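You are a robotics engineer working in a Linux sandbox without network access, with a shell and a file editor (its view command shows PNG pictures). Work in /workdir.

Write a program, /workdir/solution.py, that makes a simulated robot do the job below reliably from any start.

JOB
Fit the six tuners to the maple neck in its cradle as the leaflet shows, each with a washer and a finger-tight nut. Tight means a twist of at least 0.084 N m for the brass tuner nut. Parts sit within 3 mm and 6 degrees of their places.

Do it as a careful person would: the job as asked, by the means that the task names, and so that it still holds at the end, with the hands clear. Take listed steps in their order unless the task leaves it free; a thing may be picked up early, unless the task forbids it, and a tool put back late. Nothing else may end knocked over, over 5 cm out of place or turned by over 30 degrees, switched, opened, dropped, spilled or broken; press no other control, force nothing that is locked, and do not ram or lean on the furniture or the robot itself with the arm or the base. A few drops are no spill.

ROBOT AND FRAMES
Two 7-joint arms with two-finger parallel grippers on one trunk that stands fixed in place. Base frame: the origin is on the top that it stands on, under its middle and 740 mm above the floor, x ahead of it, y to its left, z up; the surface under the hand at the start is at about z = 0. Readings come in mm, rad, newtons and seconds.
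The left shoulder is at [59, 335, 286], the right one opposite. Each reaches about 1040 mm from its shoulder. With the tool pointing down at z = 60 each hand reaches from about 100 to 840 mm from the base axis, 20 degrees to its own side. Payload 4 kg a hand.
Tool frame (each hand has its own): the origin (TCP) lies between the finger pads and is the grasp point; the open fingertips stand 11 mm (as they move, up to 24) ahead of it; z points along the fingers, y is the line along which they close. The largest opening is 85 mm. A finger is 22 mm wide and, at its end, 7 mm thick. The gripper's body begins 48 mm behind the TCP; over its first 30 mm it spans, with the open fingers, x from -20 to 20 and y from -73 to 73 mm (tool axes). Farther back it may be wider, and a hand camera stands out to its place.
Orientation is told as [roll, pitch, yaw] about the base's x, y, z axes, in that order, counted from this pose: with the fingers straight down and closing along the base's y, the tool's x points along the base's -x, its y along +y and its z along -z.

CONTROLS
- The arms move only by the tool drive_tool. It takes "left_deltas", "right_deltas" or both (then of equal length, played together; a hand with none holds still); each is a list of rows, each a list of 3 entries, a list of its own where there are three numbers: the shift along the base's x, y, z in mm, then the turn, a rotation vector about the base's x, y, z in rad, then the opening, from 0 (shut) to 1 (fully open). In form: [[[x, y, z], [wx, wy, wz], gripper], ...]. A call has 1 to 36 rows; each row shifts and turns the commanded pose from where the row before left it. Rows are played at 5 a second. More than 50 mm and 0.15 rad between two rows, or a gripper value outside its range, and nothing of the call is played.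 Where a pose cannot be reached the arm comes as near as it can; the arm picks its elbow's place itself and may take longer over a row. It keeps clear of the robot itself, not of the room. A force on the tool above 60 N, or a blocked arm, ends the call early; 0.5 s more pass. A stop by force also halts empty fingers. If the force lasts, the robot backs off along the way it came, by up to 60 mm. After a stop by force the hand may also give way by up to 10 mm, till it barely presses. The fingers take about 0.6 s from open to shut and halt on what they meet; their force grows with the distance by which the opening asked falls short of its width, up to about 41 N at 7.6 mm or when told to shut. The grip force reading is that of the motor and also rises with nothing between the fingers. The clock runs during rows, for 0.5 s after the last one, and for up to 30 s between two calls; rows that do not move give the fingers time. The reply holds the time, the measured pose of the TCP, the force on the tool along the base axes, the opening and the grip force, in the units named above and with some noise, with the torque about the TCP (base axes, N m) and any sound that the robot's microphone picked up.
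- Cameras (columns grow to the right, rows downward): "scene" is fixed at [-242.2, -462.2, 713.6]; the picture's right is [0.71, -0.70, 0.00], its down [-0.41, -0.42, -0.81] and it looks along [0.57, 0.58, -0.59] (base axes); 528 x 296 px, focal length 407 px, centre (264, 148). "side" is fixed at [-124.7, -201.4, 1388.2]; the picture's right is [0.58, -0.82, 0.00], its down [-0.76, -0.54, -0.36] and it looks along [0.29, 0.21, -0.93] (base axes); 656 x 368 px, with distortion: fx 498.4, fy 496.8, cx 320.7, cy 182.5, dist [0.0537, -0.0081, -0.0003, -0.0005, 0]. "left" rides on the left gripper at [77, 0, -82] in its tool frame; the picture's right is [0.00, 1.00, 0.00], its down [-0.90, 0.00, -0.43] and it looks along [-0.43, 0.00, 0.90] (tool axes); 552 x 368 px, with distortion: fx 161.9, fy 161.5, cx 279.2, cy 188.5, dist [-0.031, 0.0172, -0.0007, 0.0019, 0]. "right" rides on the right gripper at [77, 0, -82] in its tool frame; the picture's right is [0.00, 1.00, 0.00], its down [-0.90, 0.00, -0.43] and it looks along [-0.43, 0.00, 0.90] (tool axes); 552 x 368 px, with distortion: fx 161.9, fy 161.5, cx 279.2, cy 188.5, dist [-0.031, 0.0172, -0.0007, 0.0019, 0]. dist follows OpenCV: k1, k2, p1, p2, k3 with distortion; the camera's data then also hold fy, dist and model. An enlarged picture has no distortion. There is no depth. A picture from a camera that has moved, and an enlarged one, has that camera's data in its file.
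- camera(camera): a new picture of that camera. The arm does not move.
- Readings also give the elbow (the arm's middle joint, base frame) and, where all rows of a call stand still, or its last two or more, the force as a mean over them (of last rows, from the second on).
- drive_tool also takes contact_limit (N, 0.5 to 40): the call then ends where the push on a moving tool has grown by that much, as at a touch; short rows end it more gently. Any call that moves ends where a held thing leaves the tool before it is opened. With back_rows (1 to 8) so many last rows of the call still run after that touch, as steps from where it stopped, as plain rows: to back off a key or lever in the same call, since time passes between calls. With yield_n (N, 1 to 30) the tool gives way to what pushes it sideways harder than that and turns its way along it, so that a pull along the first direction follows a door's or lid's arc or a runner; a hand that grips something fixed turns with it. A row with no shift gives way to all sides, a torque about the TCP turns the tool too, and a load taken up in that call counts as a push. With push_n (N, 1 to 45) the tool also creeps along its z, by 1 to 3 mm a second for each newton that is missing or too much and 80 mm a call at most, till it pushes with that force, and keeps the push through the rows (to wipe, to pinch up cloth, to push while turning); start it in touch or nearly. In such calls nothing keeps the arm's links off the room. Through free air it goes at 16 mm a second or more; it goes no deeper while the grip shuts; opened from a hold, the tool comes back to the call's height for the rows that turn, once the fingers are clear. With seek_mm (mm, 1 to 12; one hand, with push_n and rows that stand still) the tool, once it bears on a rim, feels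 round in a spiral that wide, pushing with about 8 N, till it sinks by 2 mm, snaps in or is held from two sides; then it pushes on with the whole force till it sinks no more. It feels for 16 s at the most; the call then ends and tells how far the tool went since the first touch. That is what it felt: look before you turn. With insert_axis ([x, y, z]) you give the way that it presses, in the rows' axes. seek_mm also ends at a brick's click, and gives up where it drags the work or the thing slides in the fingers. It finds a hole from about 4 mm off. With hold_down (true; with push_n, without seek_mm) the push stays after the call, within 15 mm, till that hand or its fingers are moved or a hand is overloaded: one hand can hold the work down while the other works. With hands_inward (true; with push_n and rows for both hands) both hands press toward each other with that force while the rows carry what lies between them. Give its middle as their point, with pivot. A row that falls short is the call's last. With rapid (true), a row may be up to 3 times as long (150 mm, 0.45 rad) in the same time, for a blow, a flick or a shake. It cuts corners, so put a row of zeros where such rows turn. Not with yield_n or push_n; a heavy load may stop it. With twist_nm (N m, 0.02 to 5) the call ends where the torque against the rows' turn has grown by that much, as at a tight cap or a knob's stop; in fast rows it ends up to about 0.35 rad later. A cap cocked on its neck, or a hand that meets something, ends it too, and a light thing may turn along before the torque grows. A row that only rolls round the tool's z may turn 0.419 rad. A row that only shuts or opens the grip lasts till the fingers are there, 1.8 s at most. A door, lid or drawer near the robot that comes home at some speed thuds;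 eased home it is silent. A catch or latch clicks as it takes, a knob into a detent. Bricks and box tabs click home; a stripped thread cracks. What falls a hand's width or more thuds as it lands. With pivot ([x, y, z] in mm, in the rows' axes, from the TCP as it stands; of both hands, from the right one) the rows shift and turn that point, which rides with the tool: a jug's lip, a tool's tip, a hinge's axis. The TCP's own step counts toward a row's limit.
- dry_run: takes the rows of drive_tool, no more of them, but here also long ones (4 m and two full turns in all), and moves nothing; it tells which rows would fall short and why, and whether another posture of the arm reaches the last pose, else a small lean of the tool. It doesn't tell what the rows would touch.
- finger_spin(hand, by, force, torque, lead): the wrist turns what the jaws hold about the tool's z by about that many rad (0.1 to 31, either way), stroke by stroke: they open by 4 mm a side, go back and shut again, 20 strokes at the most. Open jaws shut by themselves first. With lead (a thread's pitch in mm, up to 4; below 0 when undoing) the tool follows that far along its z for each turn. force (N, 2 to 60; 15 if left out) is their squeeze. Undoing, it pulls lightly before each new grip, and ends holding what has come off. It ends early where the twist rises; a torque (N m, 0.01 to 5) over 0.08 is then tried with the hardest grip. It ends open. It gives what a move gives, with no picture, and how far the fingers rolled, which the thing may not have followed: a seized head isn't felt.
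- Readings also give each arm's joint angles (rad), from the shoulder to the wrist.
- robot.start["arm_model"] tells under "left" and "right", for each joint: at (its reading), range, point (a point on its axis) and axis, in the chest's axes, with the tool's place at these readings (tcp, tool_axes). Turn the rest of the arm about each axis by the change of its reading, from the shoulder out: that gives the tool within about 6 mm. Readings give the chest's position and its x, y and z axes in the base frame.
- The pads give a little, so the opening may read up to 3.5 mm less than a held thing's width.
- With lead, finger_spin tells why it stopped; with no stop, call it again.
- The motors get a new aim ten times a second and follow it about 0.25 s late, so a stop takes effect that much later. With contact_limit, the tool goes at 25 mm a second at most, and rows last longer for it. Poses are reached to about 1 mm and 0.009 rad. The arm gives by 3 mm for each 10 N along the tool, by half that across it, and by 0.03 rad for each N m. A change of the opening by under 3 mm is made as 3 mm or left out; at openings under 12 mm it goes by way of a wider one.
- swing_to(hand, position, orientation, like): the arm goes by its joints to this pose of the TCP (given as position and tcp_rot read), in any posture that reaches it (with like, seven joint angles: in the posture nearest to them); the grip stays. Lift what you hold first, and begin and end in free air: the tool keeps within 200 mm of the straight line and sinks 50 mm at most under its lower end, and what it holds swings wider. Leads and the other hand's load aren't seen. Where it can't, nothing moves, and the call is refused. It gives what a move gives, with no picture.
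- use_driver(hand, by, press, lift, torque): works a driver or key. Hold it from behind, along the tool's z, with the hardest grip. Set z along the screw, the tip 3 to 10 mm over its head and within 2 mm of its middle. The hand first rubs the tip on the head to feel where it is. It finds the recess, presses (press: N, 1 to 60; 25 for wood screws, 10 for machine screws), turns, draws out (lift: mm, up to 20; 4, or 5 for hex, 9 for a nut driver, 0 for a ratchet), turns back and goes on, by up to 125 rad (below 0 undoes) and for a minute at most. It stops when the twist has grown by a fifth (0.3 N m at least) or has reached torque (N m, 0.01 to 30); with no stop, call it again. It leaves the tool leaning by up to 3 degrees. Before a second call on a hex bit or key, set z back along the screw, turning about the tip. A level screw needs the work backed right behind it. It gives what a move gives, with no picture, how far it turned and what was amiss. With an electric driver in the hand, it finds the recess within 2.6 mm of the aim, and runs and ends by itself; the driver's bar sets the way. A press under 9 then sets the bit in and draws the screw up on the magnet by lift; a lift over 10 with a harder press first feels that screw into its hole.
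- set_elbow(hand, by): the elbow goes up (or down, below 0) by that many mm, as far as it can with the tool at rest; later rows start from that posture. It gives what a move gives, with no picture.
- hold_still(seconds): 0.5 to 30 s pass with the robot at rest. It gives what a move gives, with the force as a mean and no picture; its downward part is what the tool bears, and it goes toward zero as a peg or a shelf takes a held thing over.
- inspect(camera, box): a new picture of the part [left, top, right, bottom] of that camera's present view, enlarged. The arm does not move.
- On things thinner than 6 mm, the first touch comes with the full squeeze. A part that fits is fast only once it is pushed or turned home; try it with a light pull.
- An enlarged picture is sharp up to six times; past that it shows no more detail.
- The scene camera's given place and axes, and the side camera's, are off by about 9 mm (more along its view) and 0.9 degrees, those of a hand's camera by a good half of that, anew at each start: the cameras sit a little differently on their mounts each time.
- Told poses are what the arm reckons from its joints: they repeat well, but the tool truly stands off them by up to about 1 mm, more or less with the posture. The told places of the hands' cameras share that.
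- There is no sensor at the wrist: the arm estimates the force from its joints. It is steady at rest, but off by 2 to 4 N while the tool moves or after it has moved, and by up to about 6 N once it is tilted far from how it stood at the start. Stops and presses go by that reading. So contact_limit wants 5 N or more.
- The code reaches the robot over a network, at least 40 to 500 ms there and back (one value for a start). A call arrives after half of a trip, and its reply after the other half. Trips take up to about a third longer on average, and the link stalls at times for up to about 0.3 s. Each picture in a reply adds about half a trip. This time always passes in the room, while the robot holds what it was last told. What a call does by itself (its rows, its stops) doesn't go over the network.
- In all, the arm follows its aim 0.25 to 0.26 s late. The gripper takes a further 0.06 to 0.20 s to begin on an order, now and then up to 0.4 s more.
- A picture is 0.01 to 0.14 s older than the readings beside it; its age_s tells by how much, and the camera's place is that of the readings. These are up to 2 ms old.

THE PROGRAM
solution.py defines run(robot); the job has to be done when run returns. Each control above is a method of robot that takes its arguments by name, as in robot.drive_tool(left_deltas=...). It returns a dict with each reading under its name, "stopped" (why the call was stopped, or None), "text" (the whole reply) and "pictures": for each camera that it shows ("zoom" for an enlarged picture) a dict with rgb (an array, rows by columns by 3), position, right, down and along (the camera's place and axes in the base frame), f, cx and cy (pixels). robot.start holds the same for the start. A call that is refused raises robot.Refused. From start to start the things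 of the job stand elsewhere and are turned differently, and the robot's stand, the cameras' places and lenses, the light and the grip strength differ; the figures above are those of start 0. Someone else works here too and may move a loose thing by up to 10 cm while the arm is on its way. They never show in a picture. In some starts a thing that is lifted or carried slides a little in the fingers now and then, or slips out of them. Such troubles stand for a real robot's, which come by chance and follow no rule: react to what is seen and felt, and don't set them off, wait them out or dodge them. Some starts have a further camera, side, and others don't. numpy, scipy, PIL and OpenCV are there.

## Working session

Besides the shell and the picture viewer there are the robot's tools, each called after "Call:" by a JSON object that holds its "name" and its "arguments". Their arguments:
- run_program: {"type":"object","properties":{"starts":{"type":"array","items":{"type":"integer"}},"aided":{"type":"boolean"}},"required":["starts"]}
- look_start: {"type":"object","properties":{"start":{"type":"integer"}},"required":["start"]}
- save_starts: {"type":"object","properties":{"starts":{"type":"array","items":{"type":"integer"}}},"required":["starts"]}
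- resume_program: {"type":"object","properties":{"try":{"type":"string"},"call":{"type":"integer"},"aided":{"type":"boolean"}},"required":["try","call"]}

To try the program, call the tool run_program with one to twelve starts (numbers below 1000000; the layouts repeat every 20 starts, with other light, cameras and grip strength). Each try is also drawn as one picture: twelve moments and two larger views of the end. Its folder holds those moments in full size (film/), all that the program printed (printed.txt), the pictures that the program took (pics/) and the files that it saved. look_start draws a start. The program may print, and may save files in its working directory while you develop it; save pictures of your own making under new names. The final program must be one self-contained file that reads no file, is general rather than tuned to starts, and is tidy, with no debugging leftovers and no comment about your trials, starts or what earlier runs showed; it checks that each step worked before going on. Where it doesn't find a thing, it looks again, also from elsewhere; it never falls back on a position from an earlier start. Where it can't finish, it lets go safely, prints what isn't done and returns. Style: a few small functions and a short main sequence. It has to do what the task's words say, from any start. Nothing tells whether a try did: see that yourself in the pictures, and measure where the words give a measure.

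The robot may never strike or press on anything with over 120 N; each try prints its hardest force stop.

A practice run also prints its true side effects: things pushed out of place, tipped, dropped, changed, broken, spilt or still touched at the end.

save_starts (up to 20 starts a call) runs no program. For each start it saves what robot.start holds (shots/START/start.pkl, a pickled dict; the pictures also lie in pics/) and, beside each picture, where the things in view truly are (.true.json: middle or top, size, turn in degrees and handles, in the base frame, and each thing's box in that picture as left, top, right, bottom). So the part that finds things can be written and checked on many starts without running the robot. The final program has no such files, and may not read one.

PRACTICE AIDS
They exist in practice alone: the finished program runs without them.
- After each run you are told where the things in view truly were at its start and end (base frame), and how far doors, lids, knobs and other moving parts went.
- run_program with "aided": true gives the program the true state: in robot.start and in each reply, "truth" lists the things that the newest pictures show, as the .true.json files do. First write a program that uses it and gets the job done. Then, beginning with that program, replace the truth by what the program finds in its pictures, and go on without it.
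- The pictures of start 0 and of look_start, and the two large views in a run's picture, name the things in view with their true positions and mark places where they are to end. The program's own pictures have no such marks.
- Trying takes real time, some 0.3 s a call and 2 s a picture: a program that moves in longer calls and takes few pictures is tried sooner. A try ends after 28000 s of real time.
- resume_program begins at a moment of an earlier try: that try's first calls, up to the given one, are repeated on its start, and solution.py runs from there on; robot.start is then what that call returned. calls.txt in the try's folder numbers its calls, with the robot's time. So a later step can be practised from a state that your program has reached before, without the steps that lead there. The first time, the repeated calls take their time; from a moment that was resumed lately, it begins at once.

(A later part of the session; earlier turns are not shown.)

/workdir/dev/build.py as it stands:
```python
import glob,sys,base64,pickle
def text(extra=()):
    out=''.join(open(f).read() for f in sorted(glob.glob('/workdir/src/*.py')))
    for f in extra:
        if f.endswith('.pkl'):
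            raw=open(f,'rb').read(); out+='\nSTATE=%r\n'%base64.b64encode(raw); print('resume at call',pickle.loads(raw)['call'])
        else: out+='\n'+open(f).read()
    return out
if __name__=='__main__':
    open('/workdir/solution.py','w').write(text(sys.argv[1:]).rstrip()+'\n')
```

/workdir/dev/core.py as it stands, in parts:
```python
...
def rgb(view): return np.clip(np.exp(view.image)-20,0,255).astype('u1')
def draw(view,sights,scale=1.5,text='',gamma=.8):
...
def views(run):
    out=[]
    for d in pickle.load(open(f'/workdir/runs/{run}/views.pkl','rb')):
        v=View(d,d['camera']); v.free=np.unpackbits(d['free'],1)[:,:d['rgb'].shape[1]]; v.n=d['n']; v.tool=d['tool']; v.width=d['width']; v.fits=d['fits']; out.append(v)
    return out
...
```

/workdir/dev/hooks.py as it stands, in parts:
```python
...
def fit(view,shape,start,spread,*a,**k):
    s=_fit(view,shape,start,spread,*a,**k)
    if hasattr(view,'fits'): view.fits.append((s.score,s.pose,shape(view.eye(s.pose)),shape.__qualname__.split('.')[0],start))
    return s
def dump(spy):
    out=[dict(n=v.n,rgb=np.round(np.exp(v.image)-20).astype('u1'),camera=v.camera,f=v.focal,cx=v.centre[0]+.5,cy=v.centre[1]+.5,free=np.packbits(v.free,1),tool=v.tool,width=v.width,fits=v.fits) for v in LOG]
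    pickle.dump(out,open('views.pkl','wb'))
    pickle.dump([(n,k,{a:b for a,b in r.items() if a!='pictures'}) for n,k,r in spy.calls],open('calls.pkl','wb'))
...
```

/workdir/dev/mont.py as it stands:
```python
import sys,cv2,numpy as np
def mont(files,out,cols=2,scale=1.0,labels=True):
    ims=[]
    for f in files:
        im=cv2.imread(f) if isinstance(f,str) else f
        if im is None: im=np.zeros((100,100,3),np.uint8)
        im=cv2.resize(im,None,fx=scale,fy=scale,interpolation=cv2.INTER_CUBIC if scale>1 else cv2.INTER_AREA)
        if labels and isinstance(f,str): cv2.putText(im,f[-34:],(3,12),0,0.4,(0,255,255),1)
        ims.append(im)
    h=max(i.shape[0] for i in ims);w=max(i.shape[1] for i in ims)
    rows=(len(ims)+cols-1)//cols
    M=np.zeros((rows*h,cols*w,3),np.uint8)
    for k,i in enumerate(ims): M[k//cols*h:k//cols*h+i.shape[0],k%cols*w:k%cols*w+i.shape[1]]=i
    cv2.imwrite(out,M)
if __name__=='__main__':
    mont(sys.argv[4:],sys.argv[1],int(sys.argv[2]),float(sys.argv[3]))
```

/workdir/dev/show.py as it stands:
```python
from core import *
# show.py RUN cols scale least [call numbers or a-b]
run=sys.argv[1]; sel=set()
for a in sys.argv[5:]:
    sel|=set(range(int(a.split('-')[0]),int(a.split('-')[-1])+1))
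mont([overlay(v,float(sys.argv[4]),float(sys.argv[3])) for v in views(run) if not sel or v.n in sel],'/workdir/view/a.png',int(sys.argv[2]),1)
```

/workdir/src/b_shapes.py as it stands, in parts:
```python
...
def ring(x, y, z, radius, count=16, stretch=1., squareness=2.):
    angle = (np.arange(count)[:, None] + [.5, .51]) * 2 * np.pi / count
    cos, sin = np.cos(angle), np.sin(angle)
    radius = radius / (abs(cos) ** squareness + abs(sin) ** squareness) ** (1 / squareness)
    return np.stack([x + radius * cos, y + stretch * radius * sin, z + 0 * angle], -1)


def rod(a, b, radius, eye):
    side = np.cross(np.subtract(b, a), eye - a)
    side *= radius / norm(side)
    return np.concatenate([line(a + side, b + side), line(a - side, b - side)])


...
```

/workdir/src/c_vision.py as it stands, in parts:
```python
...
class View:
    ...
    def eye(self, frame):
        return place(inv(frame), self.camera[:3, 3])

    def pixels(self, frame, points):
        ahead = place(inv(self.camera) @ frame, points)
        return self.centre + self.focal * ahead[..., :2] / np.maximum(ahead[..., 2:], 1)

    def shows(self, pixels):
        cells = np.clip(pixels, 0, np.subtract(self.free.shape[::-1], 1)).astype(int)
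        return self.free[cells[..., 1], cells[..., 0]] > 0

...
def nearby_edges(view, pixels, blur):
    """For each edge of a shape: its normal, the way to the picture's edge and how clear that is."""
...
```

Call:
{"name": "run_program", "arguments": {"starts": [0,17], "aided": true}}

```text
start 0: the program ran to its end; ended at 170 s after 73 calls; force stops 0; side effects: none; picture: runs/011_start0/film.png
truly, at the start (base frame, mm): fretted maple neck middle [415.0, 75.0, 15.0], turned -89.0 degrees; bass side tuner middle [321.0, 302.0, 22.0], turned -135.0 degrees; tuner washer middle [296.0, 123.0, 21.0], turned -93.0 degrees; bass side tuner middle [321.0, 428.0, 22.0], turned -177.0 degrees; tuner washer middle [294.0, 83.0, 21.0], turned -93.0 degrees; bass side tuner middle [175.0, 526.0, 22.0], turned -33.0 degrees; tuner washer middle [292.0, 43.0, 21.0], turned -93.0 degrees; treble side tuner middle [291.0, 615.0, 22.0], turned -121.0 degrees; tuner washer middle [290.0, 3.0, 21.0], turned -93.0 degrees; treble side tuner middle [264.0, 557.0, 22.0], turned -76.0 degrees; tuner washer middle [288.0, -37.0, 21.0], turned -93.0 degrees; treble side tuner middle [129.0, 399.0, 22.0], turned -150.0 degrees; tuner washer middle [286.0, -77.0, 21.0], turned -93.0 degrees; brass tuner nut middle [338.0, 121.0, 23.0], turned -93.0 degrees; brass tuner nut middle [336.0, 81.0, 23.0], turned -93.0 degrees; brass tuner nut middle [334.0, 41.0, 23.0], turned -93.0 degrees
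truly, at the end (base frame, mm): fretted maple neck middle [415.0, 75.0, 15.0], turned -89.0 degrees; bass side tuner middle [246.0, 251.0, 36.0], turned -90.0 degrees; tuner washer middle [296.0, 123.0, 21.0], turned -93.0 degrees; bass side tuner middle [321.0, 428.0, 22.0], turned -177.0 degrees; tuner washer middle [294.0, 83.0, 21.0], turned -93.0 degrees; bass side tuner middle [175.0, 526.0, 22.0], turned -33.0 degrees; tuner washer middle [292.0, 43.0, 21.0], turned -93.0 degrees; treble side tuner middle [291.0, 615.0, 22.0], turned -121.0 degrees; tuner washer middle [290.0, 3.0, 21.0], turned -93.0 degrees; treble side tuner middle [264.0, 557.0, 22.0], turned -76.0 degrees; tuner washer middle [288.0, -37.0, 21.0], turned -93.0 degrees; treble side tuner middle [129.0, 399.0, 22.0], turned -150.0 degrees; tuner washer middle [286.0, -77.0, 21.0], turned -93.0 degrees; brass tuner nut middle [338.0, 121.0, 23.0], turned -93.0 degrees; brass tuner nut middle [336.0, 81.0, 23.0], turned -93.0 degrees; brass tuner nut middle [334.0, 41.0, 23.0], turned -93.0 degrees
right True [ -0.2    4.62 -12.24  -0.03  -0.36   0.41]
left True [ 1.76  3.2   0.37  0.13 -0.09  0.12]
nest [206.14 293.49  20.     0.23   0.     0.  ] neck [412.94 304.64  14.5    0.92   0.     0.  ] rack [311.58  21.38  21.6   -2.76   0.     0.  ]
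tuner -1 [312.12 317.18   0.   -45.29] right [180.  -0.] [228.44 254.26  14.     0.18]
   in hand 0.69 [ 0.01 -0.31  0.19  0.56 -0.61 -0.57] nest 0.61 [ 0.1   0.79  0.   -0.05  0.    0.  ]
   short -0.0 [ 0.47  0.35 -0.01]
   set 0.68 [-0.19  0.09  0.   -0.6   0.    0.  ]
#67 dry ['stopped', 'text', 'right hand would fall short', 'truth', 'pictures'] right hand would fall short: row 10, 11, 12, 13, 14, 15, 16, 17, 18, 19, 20, 21 (row 10: the arm would meet the other arm; short by 7.0 mm and 0.052 r
#68 dry ['stopped', 'text', 'right hand would fall short', 'truth', 'pictures'] right hand would fall short: row 11, 12, 13, 14, 15, 16, 17, 18, 19, 20, 21, 22, 23, 24, 25, 26, 27 (row 11: the arm would meet the robot's body; shor
#70 dry ['stopped', 'text', 'right hand would fall short', 'truth', 'pictures'] right hand would fall short: row 9, 10, 11, 12, 13, 14, 15, 16, 17, 18, 19, 20, 21, 22, 23, 24, 25 (row 9: the arm would meet the robot's body; short 
#71 dry ['stopped', 'text', 'right hand would fall short', 'truth', 'pictures'] right hand would fall short: row 10, 11, 12, 13, 14, 15, 16 (row 10: the arm would meet the other arm; short by 21.0 mm and 0.052 rad; another posture
#72 dry ['stopped', 'text', 'right hand would fall short', 'truth', 'pictures'] right hand would fall short: row 10, 11, 12, 13, 14, 15, 16 (row 10: the arm would meet the robot's body; short by 20.0 mm and 0.035 rad; another post
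#73 dry ['stopped', 'text', 'right hand would fall short', 'truth', 'pictures'] right hand would fall short: row 10, 11, 12, 13, 14, 15, 16, 17, 18, 19, 20 (row 10: joint 4 at its end (1 is at the shoulder); short by 83.0 mm and 0
Traceback (most recent call last): | run | main | fit_tuners | fit_tuner | plan_stopover | <run_path>.Trouble: a tuner is out of reach
real 77 calls 73

start 17: the program ran to its end; ended at 283 s after 148 calls; force stops 0; side effects: none; picture: runs/011_start17/film.png
truly, at the start (base frame, mm): fretted maple neck middle [417.0, 298.0, 15.0], turned -90.0 degrees; bass side tuner middle [297.0, 463.0, 22.0], turned -67.0 degrees; tuner washer middle [288.0, 364.0, 21.0], turned -86.0 degrees; bass side tuner middle [305.0, 645.0, 22.0], turned -68.0 degrees; tuner washer middle [290.0, 325.0, 21.0], turned -86.0 degrees; bass side tuner middle [194.0, 759.0, 22.0], turned 104.0 degrees; tuner washer middle [293.0, 285.0, 21.0], turned -86.0 degrees; treble side tuner middle [63.0, 588.0, 22.0], turned 118.0 degrees; tuner washer middle [295.0, 245.0, 21.0], turned -86.0 degrees; treble side tuner middle [278.0, 766.0, 22.0], turned 83.0 degrees; tuner washer middle [298.0, 205.0, 21.0], turned -86.0 degrees; treble side tuner middle [343.0, 901.0, 22.0], turned -64.0 degrees; tuner washer middle [300.0, 165.0, 21.0], turned -86.0 degrees; brass tuner nut middle [329.0, 367.0, 23.0], turned -86.0 degrees; brass tuner nut middle [332.0, 327.0, 23.0], turned -86.0 degrees; brass tuner nut middle [335.0, 287.0, 23.0], turned -86.0 degrees
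truly, at the end (base frame, mm): fretted maple neck middle [212.0, 318.0, 47.0], turned -90.0 degrees; bass side tuner middle [250.0, 501.0, 34.0], turned -90.0 degrees; tuner washer middle [288.0, 364.0, 21.0], turned -86.0 degrees; bass side tuner middle [251.0, 543.0, 34.0], turned -90.0 degrees; tuner washer middle [290.0, 325.0, 21.0], turned -86.0 degrees; bass side tuner middle [251.0, 585.0, 34.0], turned -90.0 degrees; tuner washer middle [293.0, 285.0, 21.0], turned -86.0 degrees; treble side tuner middle [171.0, 544.0, 40.0], turned -90.0 degrees; tuner washer middle [295.0, 245.0, 21.0], turned -86.0 degrees; treble side tuner middle [157.0, 590.0, 32.0], turned -98.0 degrees; tuner washer middle [298.0, 205.0, 21.0], turned -86.0 degrees; treble side tuner middle [171.0, 501.0, 40.0], turned -90.0 degrees; tuner washer middle [300.0, 165.0, 21.0], turned -86.0 degrees; brass tuner nut middle [329.0, 367.0, 23.0], turned -86.0 degrees; brass tuner nut middle [332.0, 327.0, 23.0], turned -86.0 degrees; brass tuner nut middle [335.0, 287.0, 23.0], turned -86.0 degrees
eft [180.  -0.] [229.34 504.76  14.     0.1 ]
   in hand 0.75 [ 0.51 -0.01 -0.4   0.07 -1.47 -0.1 ] nest 0.71 [-0.72  0.09  0.   -0.08  0.    0.  ]
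   short -0.1 [-0.17  0.36 -0.07]
   set 0.66 [0.31 0.02 0.   0.36 0.   0.  ]
tuner -1 [287.96 642.73  -0.    21.54] left [180.  -0.] [229.26 546.76  14.     0.1 ]
   in hand 0.69 [ 0.1  -0.66 -0.2  -0.1   0.86 -1.07] nest 0.75 [-0.02 -0.21  0.   -0.07  0.    0.  ]
   short 1.5 [-0.24  0.02  1.5 ]
   set 0.61 [-0.82  0.52  0.   -0.81  0.    0.  ]
tuner 1 [ 49.25 576.09   0.    28.67] left [180.  -0.] [ 185.26  546.68   14.   -179.9 ]
   in hand 0.64 [ 0.27 -0.53  0.99  0.97  0.44 -0.78] nest 0.80 [-1.13  0.28  0.    0.04  0.    0.  ]
   short 1.1 [-0.21 -0.23  1.09]
   set 0.60 [-0.54 -0.6   0.   -0.06  0.    0.  ]
tuner -1 [ 212.32  759.28    0.   -166.47] left [180.  -0.] [229.18 588.76  14.     0.1 ]
   in hand 0.76 [ 0.26  0.22 -0.5  -0.1  -1.57  0.26] nest 0.60 [-0.27 -0.22  0.   -0.04  0.    0.  ]
   short -0.6 [ 0.3   0.6  -0.59]
   set 0.67 [0.92 0.22 0.   0.42 0.   0.  ]
tuner 1 [260.92 764.96   0.    -6.37] left [180.  -0.] [ 185.18  588.68   14.   -179.9 ]
   in hand 0.73 [-0.05 -0.28 -0.67  0.87 -1.6  -0.67] nest 0.55 [-0.58 -0.26  0.   -0.02  0.    0.  ]
   short 4.0 [-0.46 -0.12  3.97]
#108 drive_tool {'left_deltas': 1, 'push_n': 8, 'seek_mm': 2, 'insert_axis': [0, 0, -1]} t 215.4 ('l', [183.1, 589.0, 56.6], [0.0, -0.038, -0.009], 'F', [0.3, -1.6, 5.0], 'T', [-0.08, -0.03, -0.13], 'w', 9.3, 27.1) ['the left tool went since the first touch: [0.5, 0.3, -3.0]']
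   sought [-0.41 -0.83  0.47]
   set 0.48 [-1.61 -0.05  0.    2.21  0.    0.  ]
tuner 1 [ 357.45  910.78   -0.   -155.77] left [180.   9.] [ 185.34  504.68   14.   -179.9 ]
   in hand 0.71 [-0.4   0.42  0.29 -0.2  -0.91  0.49] nest 0.56 [-1.22 -0.2   0.   -0.05  0.    0.  ]
   short 0.0 [-0.68  0.43  0.03]
   set 0.58 [-0.48 -0.05  0.    0.31  0.    0.  ]
saved tuners call 126
neck 0.84 [416.22 528.33  14.5   -0.06   0.     0.  ]
grips [ -0.  -21.    3.4 -90.   -0.    0. ] [  -0.   -440.     14.89   90.     -0.      0.  ]
neck near 0.92 [417.05 527.76  14.5   -0.02   0.     0.  ]
in hand 0.89 [-0.33 -0.51  0.18  0.16 -0.07  0.03] keys 0.19 [ 0.41  0.41  0.   -0.25  0.    0.  ]
down [ 0.28  0.24 35.02 -0.12  0.1   0.15]
in hand 0.90 [-0.01 -0.14  0.27  0.08  0.1   0.27] keys 0.21 [-0.4   0.46  0.   -0.15  0.    0.  ]
down [-0.38  1.13  6.65  0.08  0.04  0.02]
set 0.39 [ 4.6   0.46  3.33 -0.25 -0.74  1.04]
saved neck call 148
real 119 calls 148
```

```bash
cd /workdir; grep "^#" runs/011_start0/printed.txt | cut -c90-330; python3 dev/show.py 011_start17 2 1.2 0.1 111-147
```

```text
d would fall short: row 10, 11, 12, 13, 14, 15, 16, 17, 18, 19, 20, 21 (row 10: the arm would meet the other arm; short by 7.0 mm and 0.052 r
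d would fall short: row 11, 12, 13, 14, 15, 16, 17, 18, 19, 20, 21, 22, 23, 24, 25, 26, 27 (row 11: the arm would meet the robot's body; shor
d would fall short: row 9, 10, 11, 12, 13, 14, 15, 16, 17, 18, 19, 20, 21, 22, 23, 24, 25 (row 9: the arm would meet the robot's body; short 
d would fall short: row 10, 11, 12, 13, 14, 15, 16 (row 10: the arm would meet the other arm; short by 21.0 mm and 0.052 rad; another posture
d would fall short: row 10, 11, 12, 13, 14, 15, 16 (row 10: the arm would meet the robot's body; short by 20.0 mm and 0.035 rad; another post
d would fall short: row 10, 11, 12, 13, 14, 15, 16, 17, 18, 19, 20 (row 10: joint 4 at its end (1 is at the shoulder); short by 83.0 mm and 0
```

View /workdir/view/a.png

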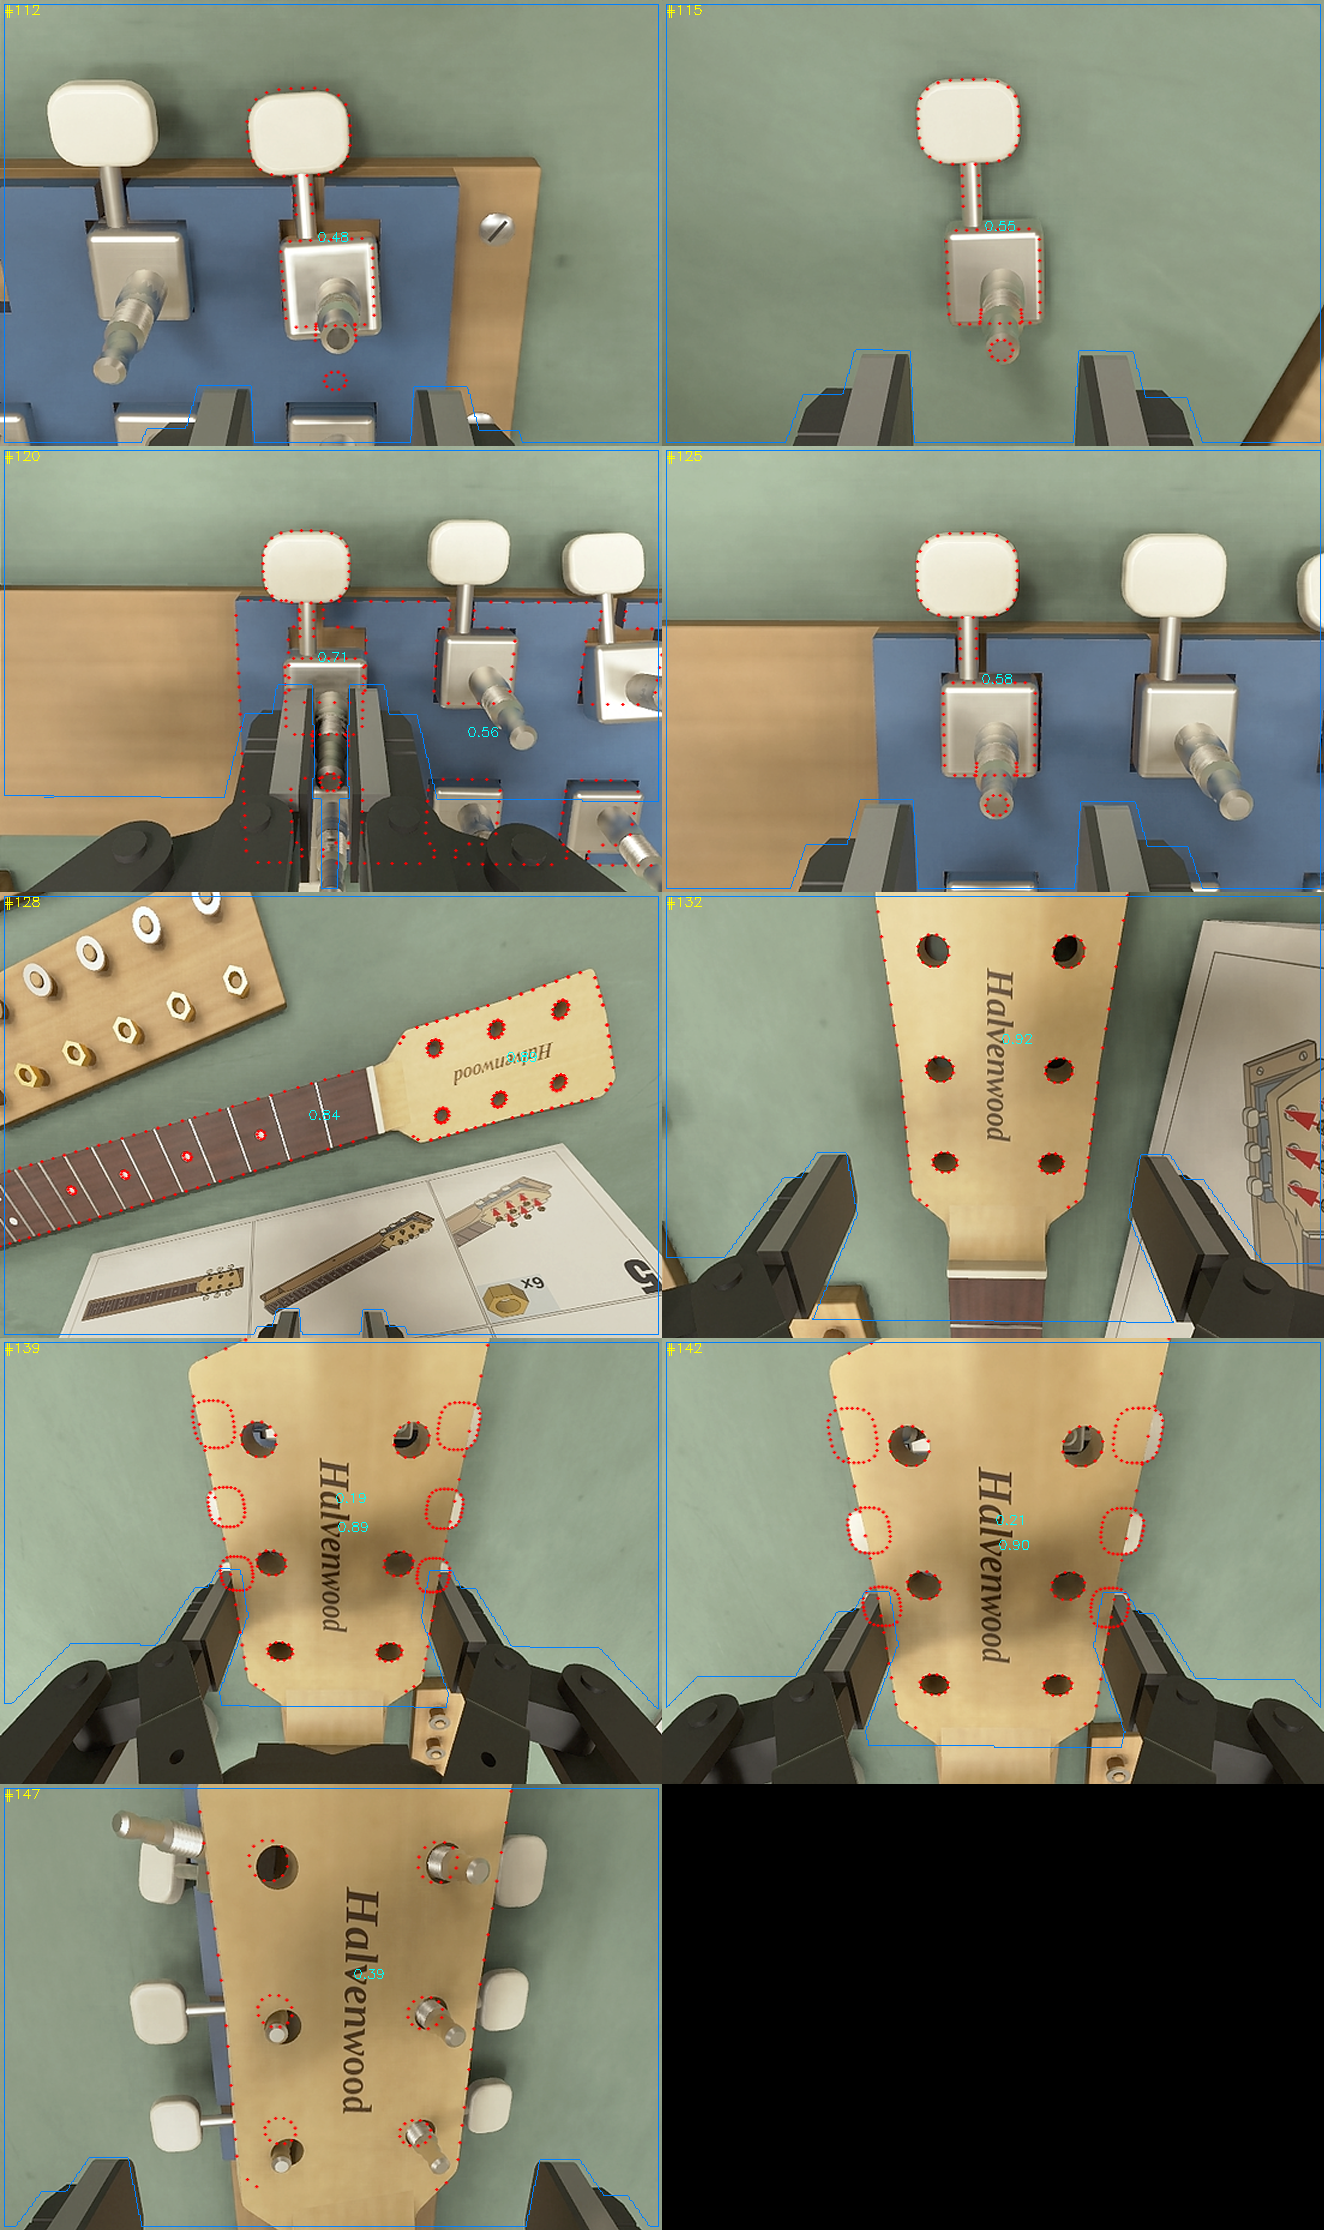

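```bash
cd /workdir; cat > dev/t7.py <<'E'
from core import *
def outline(points, eye, step=2.5):
    ahead = points.mean(0) - eye
    axes = np.linalg.svd(ahead[None])[2][1:]
    seen = (points - eye) @ axes.T / ((points - eye) @ ahead)[:, None]
    corners = points[cv2.convexHull(np.float32(1e5 * seen), returnPoints=False).ravel()]
    corners = np.vstack([corners, corners[0]])
    run = np.r_[0, np.cumsum(norm(np.diff(corners, axis=0), axis=1))]
    at = np.arange(step / 2, run[-1], step)[:, None] + [0, .1]
    return np.stack([np.interp(at, run, column) for column in corners.T], -1)
V=[]
for run in('008_start17','010_start0','010_start17','011_start17','011_start0','009_start16'):
    for v in views(run):
        for s,p,e,name,st in v.fits:
            if name=='tuner_shape' and s>.52 and norm(v.eye(p))<190:
                side=1 if e[:28,0,1].mean()>0 else -1
                V.append((run,v,p,side,s))
pickle.dump([(r,v.n,p,side,s) for r,v,p,side,s in V],open('/tmp/tv.pkl','wb'))
print(len(V))
# rectified crops: mean picture of the post's silhouette
ims=[]
for run,v,p,side,s in V[::4][:15]:
    c=v.pixels(p,(12,0,18)); k=v.focal/norm(v.eye(p)); h=int(34*k)
    im=cv2.getRectSubPix(rgb(v),(2*h,2*h),tuple(map(float,c)))[...,::-1]
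    ims.append(cv2.resize(im,(300,300),interpolation=cv2.INTER_CUBIC))
v=[v for v in views('010_start0') if v.n==158][0]
ims[-1]=cv2.resize(rgb(v)[20:170,110:260,::-1],(300,300),interpolation=cv2.INTER_CUBIC)
v=[v for v in views('011_start17') if v.n==147][0]
ims[-2]=cv2.resize(rgb(v)[0:100,80:180,::-1],(300,300),interpolation=cv2.INTER_CUBIC)
mont(ims,'/workdir/view/a.png',5,1)
E
cd dev; python3 t7.py
```

```text
32
```

View /workdir/view/a.png

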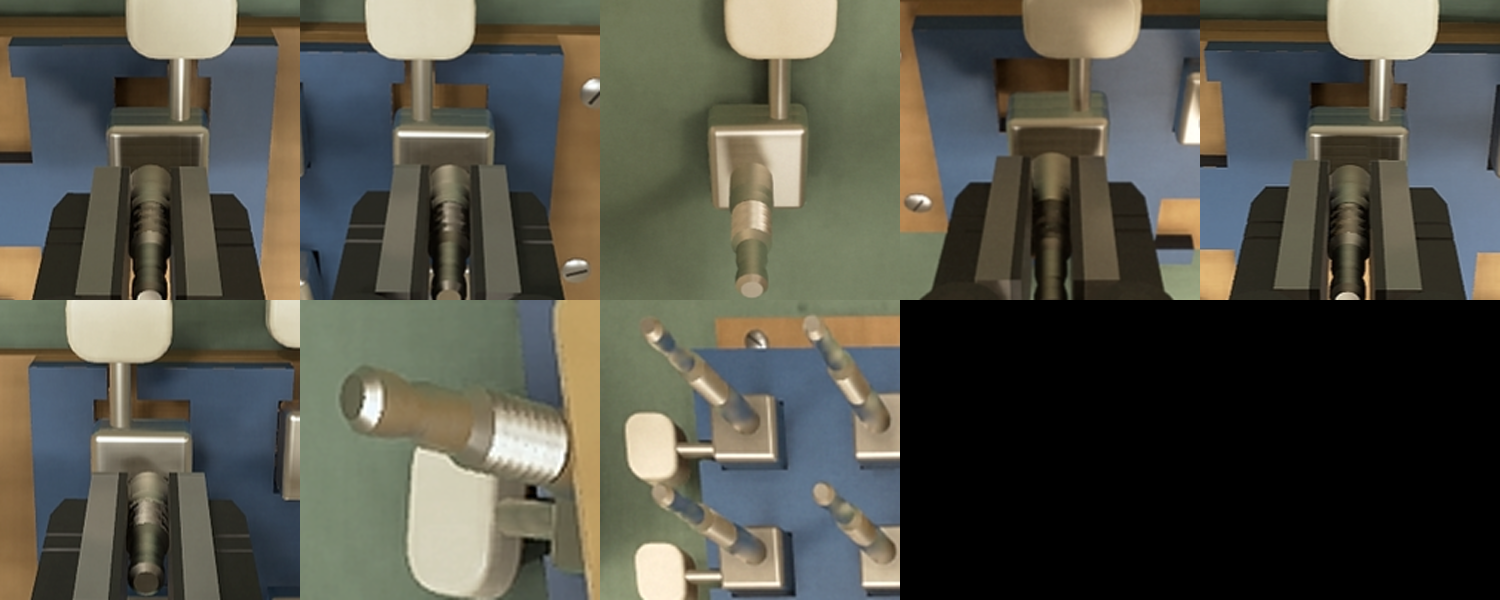

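```bash
cd /workdir; cat > dev/t8.py <<'E'
from core import *
def silhouette(points, eye, step=2.5):
    ahead = points.mean(0) - eye
    across = np.linalg.svd(ahead[None])[2][1:].T * 1e5
    def seen(points): return np.float32((points - eye) @ across / ((points - eye) @ ahead)[..., None])
    hull = cv2.convexHull(seen(points), returnPoints=False).ravel()
    corners = points[np.r_[hull, hull[0]]]
    run = np.r_[0, np.cumsum(norm(np.diff(corners, axis=0), axis=1))]
    at = np.arange(step / 2, run[-1], step)[:, None] + [0, .1]
    return np.stack([np.interp(at, run, column) for column in corners.T], -1)
def slab(x,y,low,high,radius,stretch=1.,squareness=2.,bevel=0.,count=32):
    return np.concatenate([ring(x,y,z,radius-b,count,(radius*stretch-b)/(radius-b),squareness)[:,0] for z,b in((low,bevel),(low+bevel,0),(high-bevel,0),(high,bevel))])
P=dict(kx=35.2,ky=6,kz0=4,kz1=8.5,ka=8.8,kb=10.6,kq=3.1,kbev=.8,hx=2,hy=1.5,ha=11,hb=10.5,hz=12,hq=14,hbev=.8,sr=1.75,cr=4.7,cz=21,tr=4,tz=33,pr=3,tip=2,top=45,sz=6.25)
def model(P,side):
    p=type('p',(),P)
    S=[1,side,1]
    key=slab(p.kx,p.ky,p.kz0,p.kz1,p.ka,p.kb/p.ka,p.kq,p.kbev)*S
    hou=slab(p.hx,p.hy,0,p.hz,p.ha,p.hb/p.ha,p.hq,p.hbev,64)*S
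    knob=slab(0,0,42,p.top,p.pr,bevel=p.pr-p.tip,count=16)
    def shape(eye):
        return [silhouette(key,eye),silhouette(hou,eye,3.5),rod((15,p.ky*side,p.sz),(26,p.ky*side,p.sz),p.sr,eye),rod((0,0,13),(0,0,p.cz),p.cr,eye),rod((0,0,23),(0,0,p.tz),p.tr,eye),silhouette(knob,eye,1.7),ring(0,0,p.top,p.tip,8)]
    return shape
D=pickle.load(open('/tmp/tv.pkl','rb')); W={r:{v.n:v for v in views(r)} for r in {d[0] for d in D}}
SP=np.array([1,1,.5,.03,.01,.01])
def refit(P):
    M={s:model(P,s) for s in(1,-1)}
    return [fit(W[r][n],lambda e:np.concatenate(M[side](e)),p,SP,1) for r,n,p,side,s in D]
def score(P,F):
    M={s:model(P,s) for s in(1,-1)}; out=[]
    for (r,n,p,side,s),f in zip(D,F):
        v=W[r][n]; o=[]
        for e in M[side](v.eye(f.pose)):
            px=v.pixels(f.pose,e); w=nearby_edges(v,px,1.2)[2]; o.append((w.sum(),v.shows(px[:,0]).sum()))
        out.append(o)
    o=np.sum(out,0); return o[:,0]/o[:,1]
for it in range(3):
    F=refit(P); print('fit %.3f old %.3f'%(np.mean([f.score for f in F]),np.mean([d[4] for d in D])),score(P,F))
    for k in P:
        if k in('cz','tz'): continue
        st={'hq':3,'kq':.15}.get(k,.25)
        P[k]=round(max((P[k]+d*st for d in(-2,-1,0,1,2)),key=lambda x:score({**P,k:x},F).sum()),2)
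    print(P)
F=refit(P)
ims=[]
for (r,n,p,side,s),f in list(zip(D,F))[::4]:
    v=W[r][n]; c=v.pixels(p,(14,0,14))*2; im=draw(v,[f],2); ims.append(cv2.getRectSubPix(im,(400,560),tuple(map(float,c))))
mont(ims,'/workdir/view/a.png',4,1)
E
cd dev; time python3 t8.py 2>&1 | cut -c1-400
```

```text
fit 0.649 old 0.677 [0.85 0.47 0.59 0.78 0.76 0.54 0.8 ]
{'kx': 35.2, 'ky': 6.0, 'kz0': 3.75, 'kz1': 8.5, 'ka': 8.8, 'kb': 10.6, 'kq': 3.1, 'kbev': 0.8, 'hx': 1.5, 'hy': 1.5, 'ha': 11.0, 'hb': 10.5, 'hz': 11.5, 'hq': 14, 'hbev': 1.05, 'sr': 2.25, 'cr': 4.7, 'cz': 21, 'tr': 4.0, 'tz': 33, 'pr': 3.0, 'tip': 2.0, 'top': 44.75, 'sz': 6.25}
fit 0.714 old 0.677 [0.86 0.56 0.82 0.76 0.77 0.59 0.82]
{'kx': 35.2, 'ky': 6.0, 'kz0': 3.75, 'kz1': 8.5, 'ka': 8.8, 'kb': 10.6, 'kq': 3.1, 'kbev': 0.8, 'hx': 1.5, 'hy': 1.5, 'ha': 11.0, 'hb': 10.5, 'hz': 11.0, 'hq': 20, 'hbev': 1.3, 'sr': 2.25, 'cr': 4.7, 'cz': 21, 'tr': 4.0, 'tz': 33, 'pr': 3.0, 'tip': 2.0, 'top': 44.75, 'sz': 5.75}
fit 0.724 old 0.677 [0.86 0.59 0.83 0.76 0.78 0.59 0.82]
{'kx': 35.2, 'ky': 6.0, 'kz0': 3.75, 'kz1': 8.5, 'ka': 8.8, 'kb': 10.6, 'kq': 3.1, 'kbev': 0.8, 'hx': 1.5, 'hy': 1.5, 'ha': 11.0, 'hb': 10.5, 'hz': 10.75, 'hq': 26, 'hbev': 1.3, 'sr': 2.25, 'cr': 4.7, 'cz': 21, 'tr': 4.0, 'tz': 33, 'pr': 3.0, 'tip': 2.0, 'top': 44.75, 'sz': 5.5}
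real	0m19.462s
user	0m19.090s
sys	0m0.512s
```

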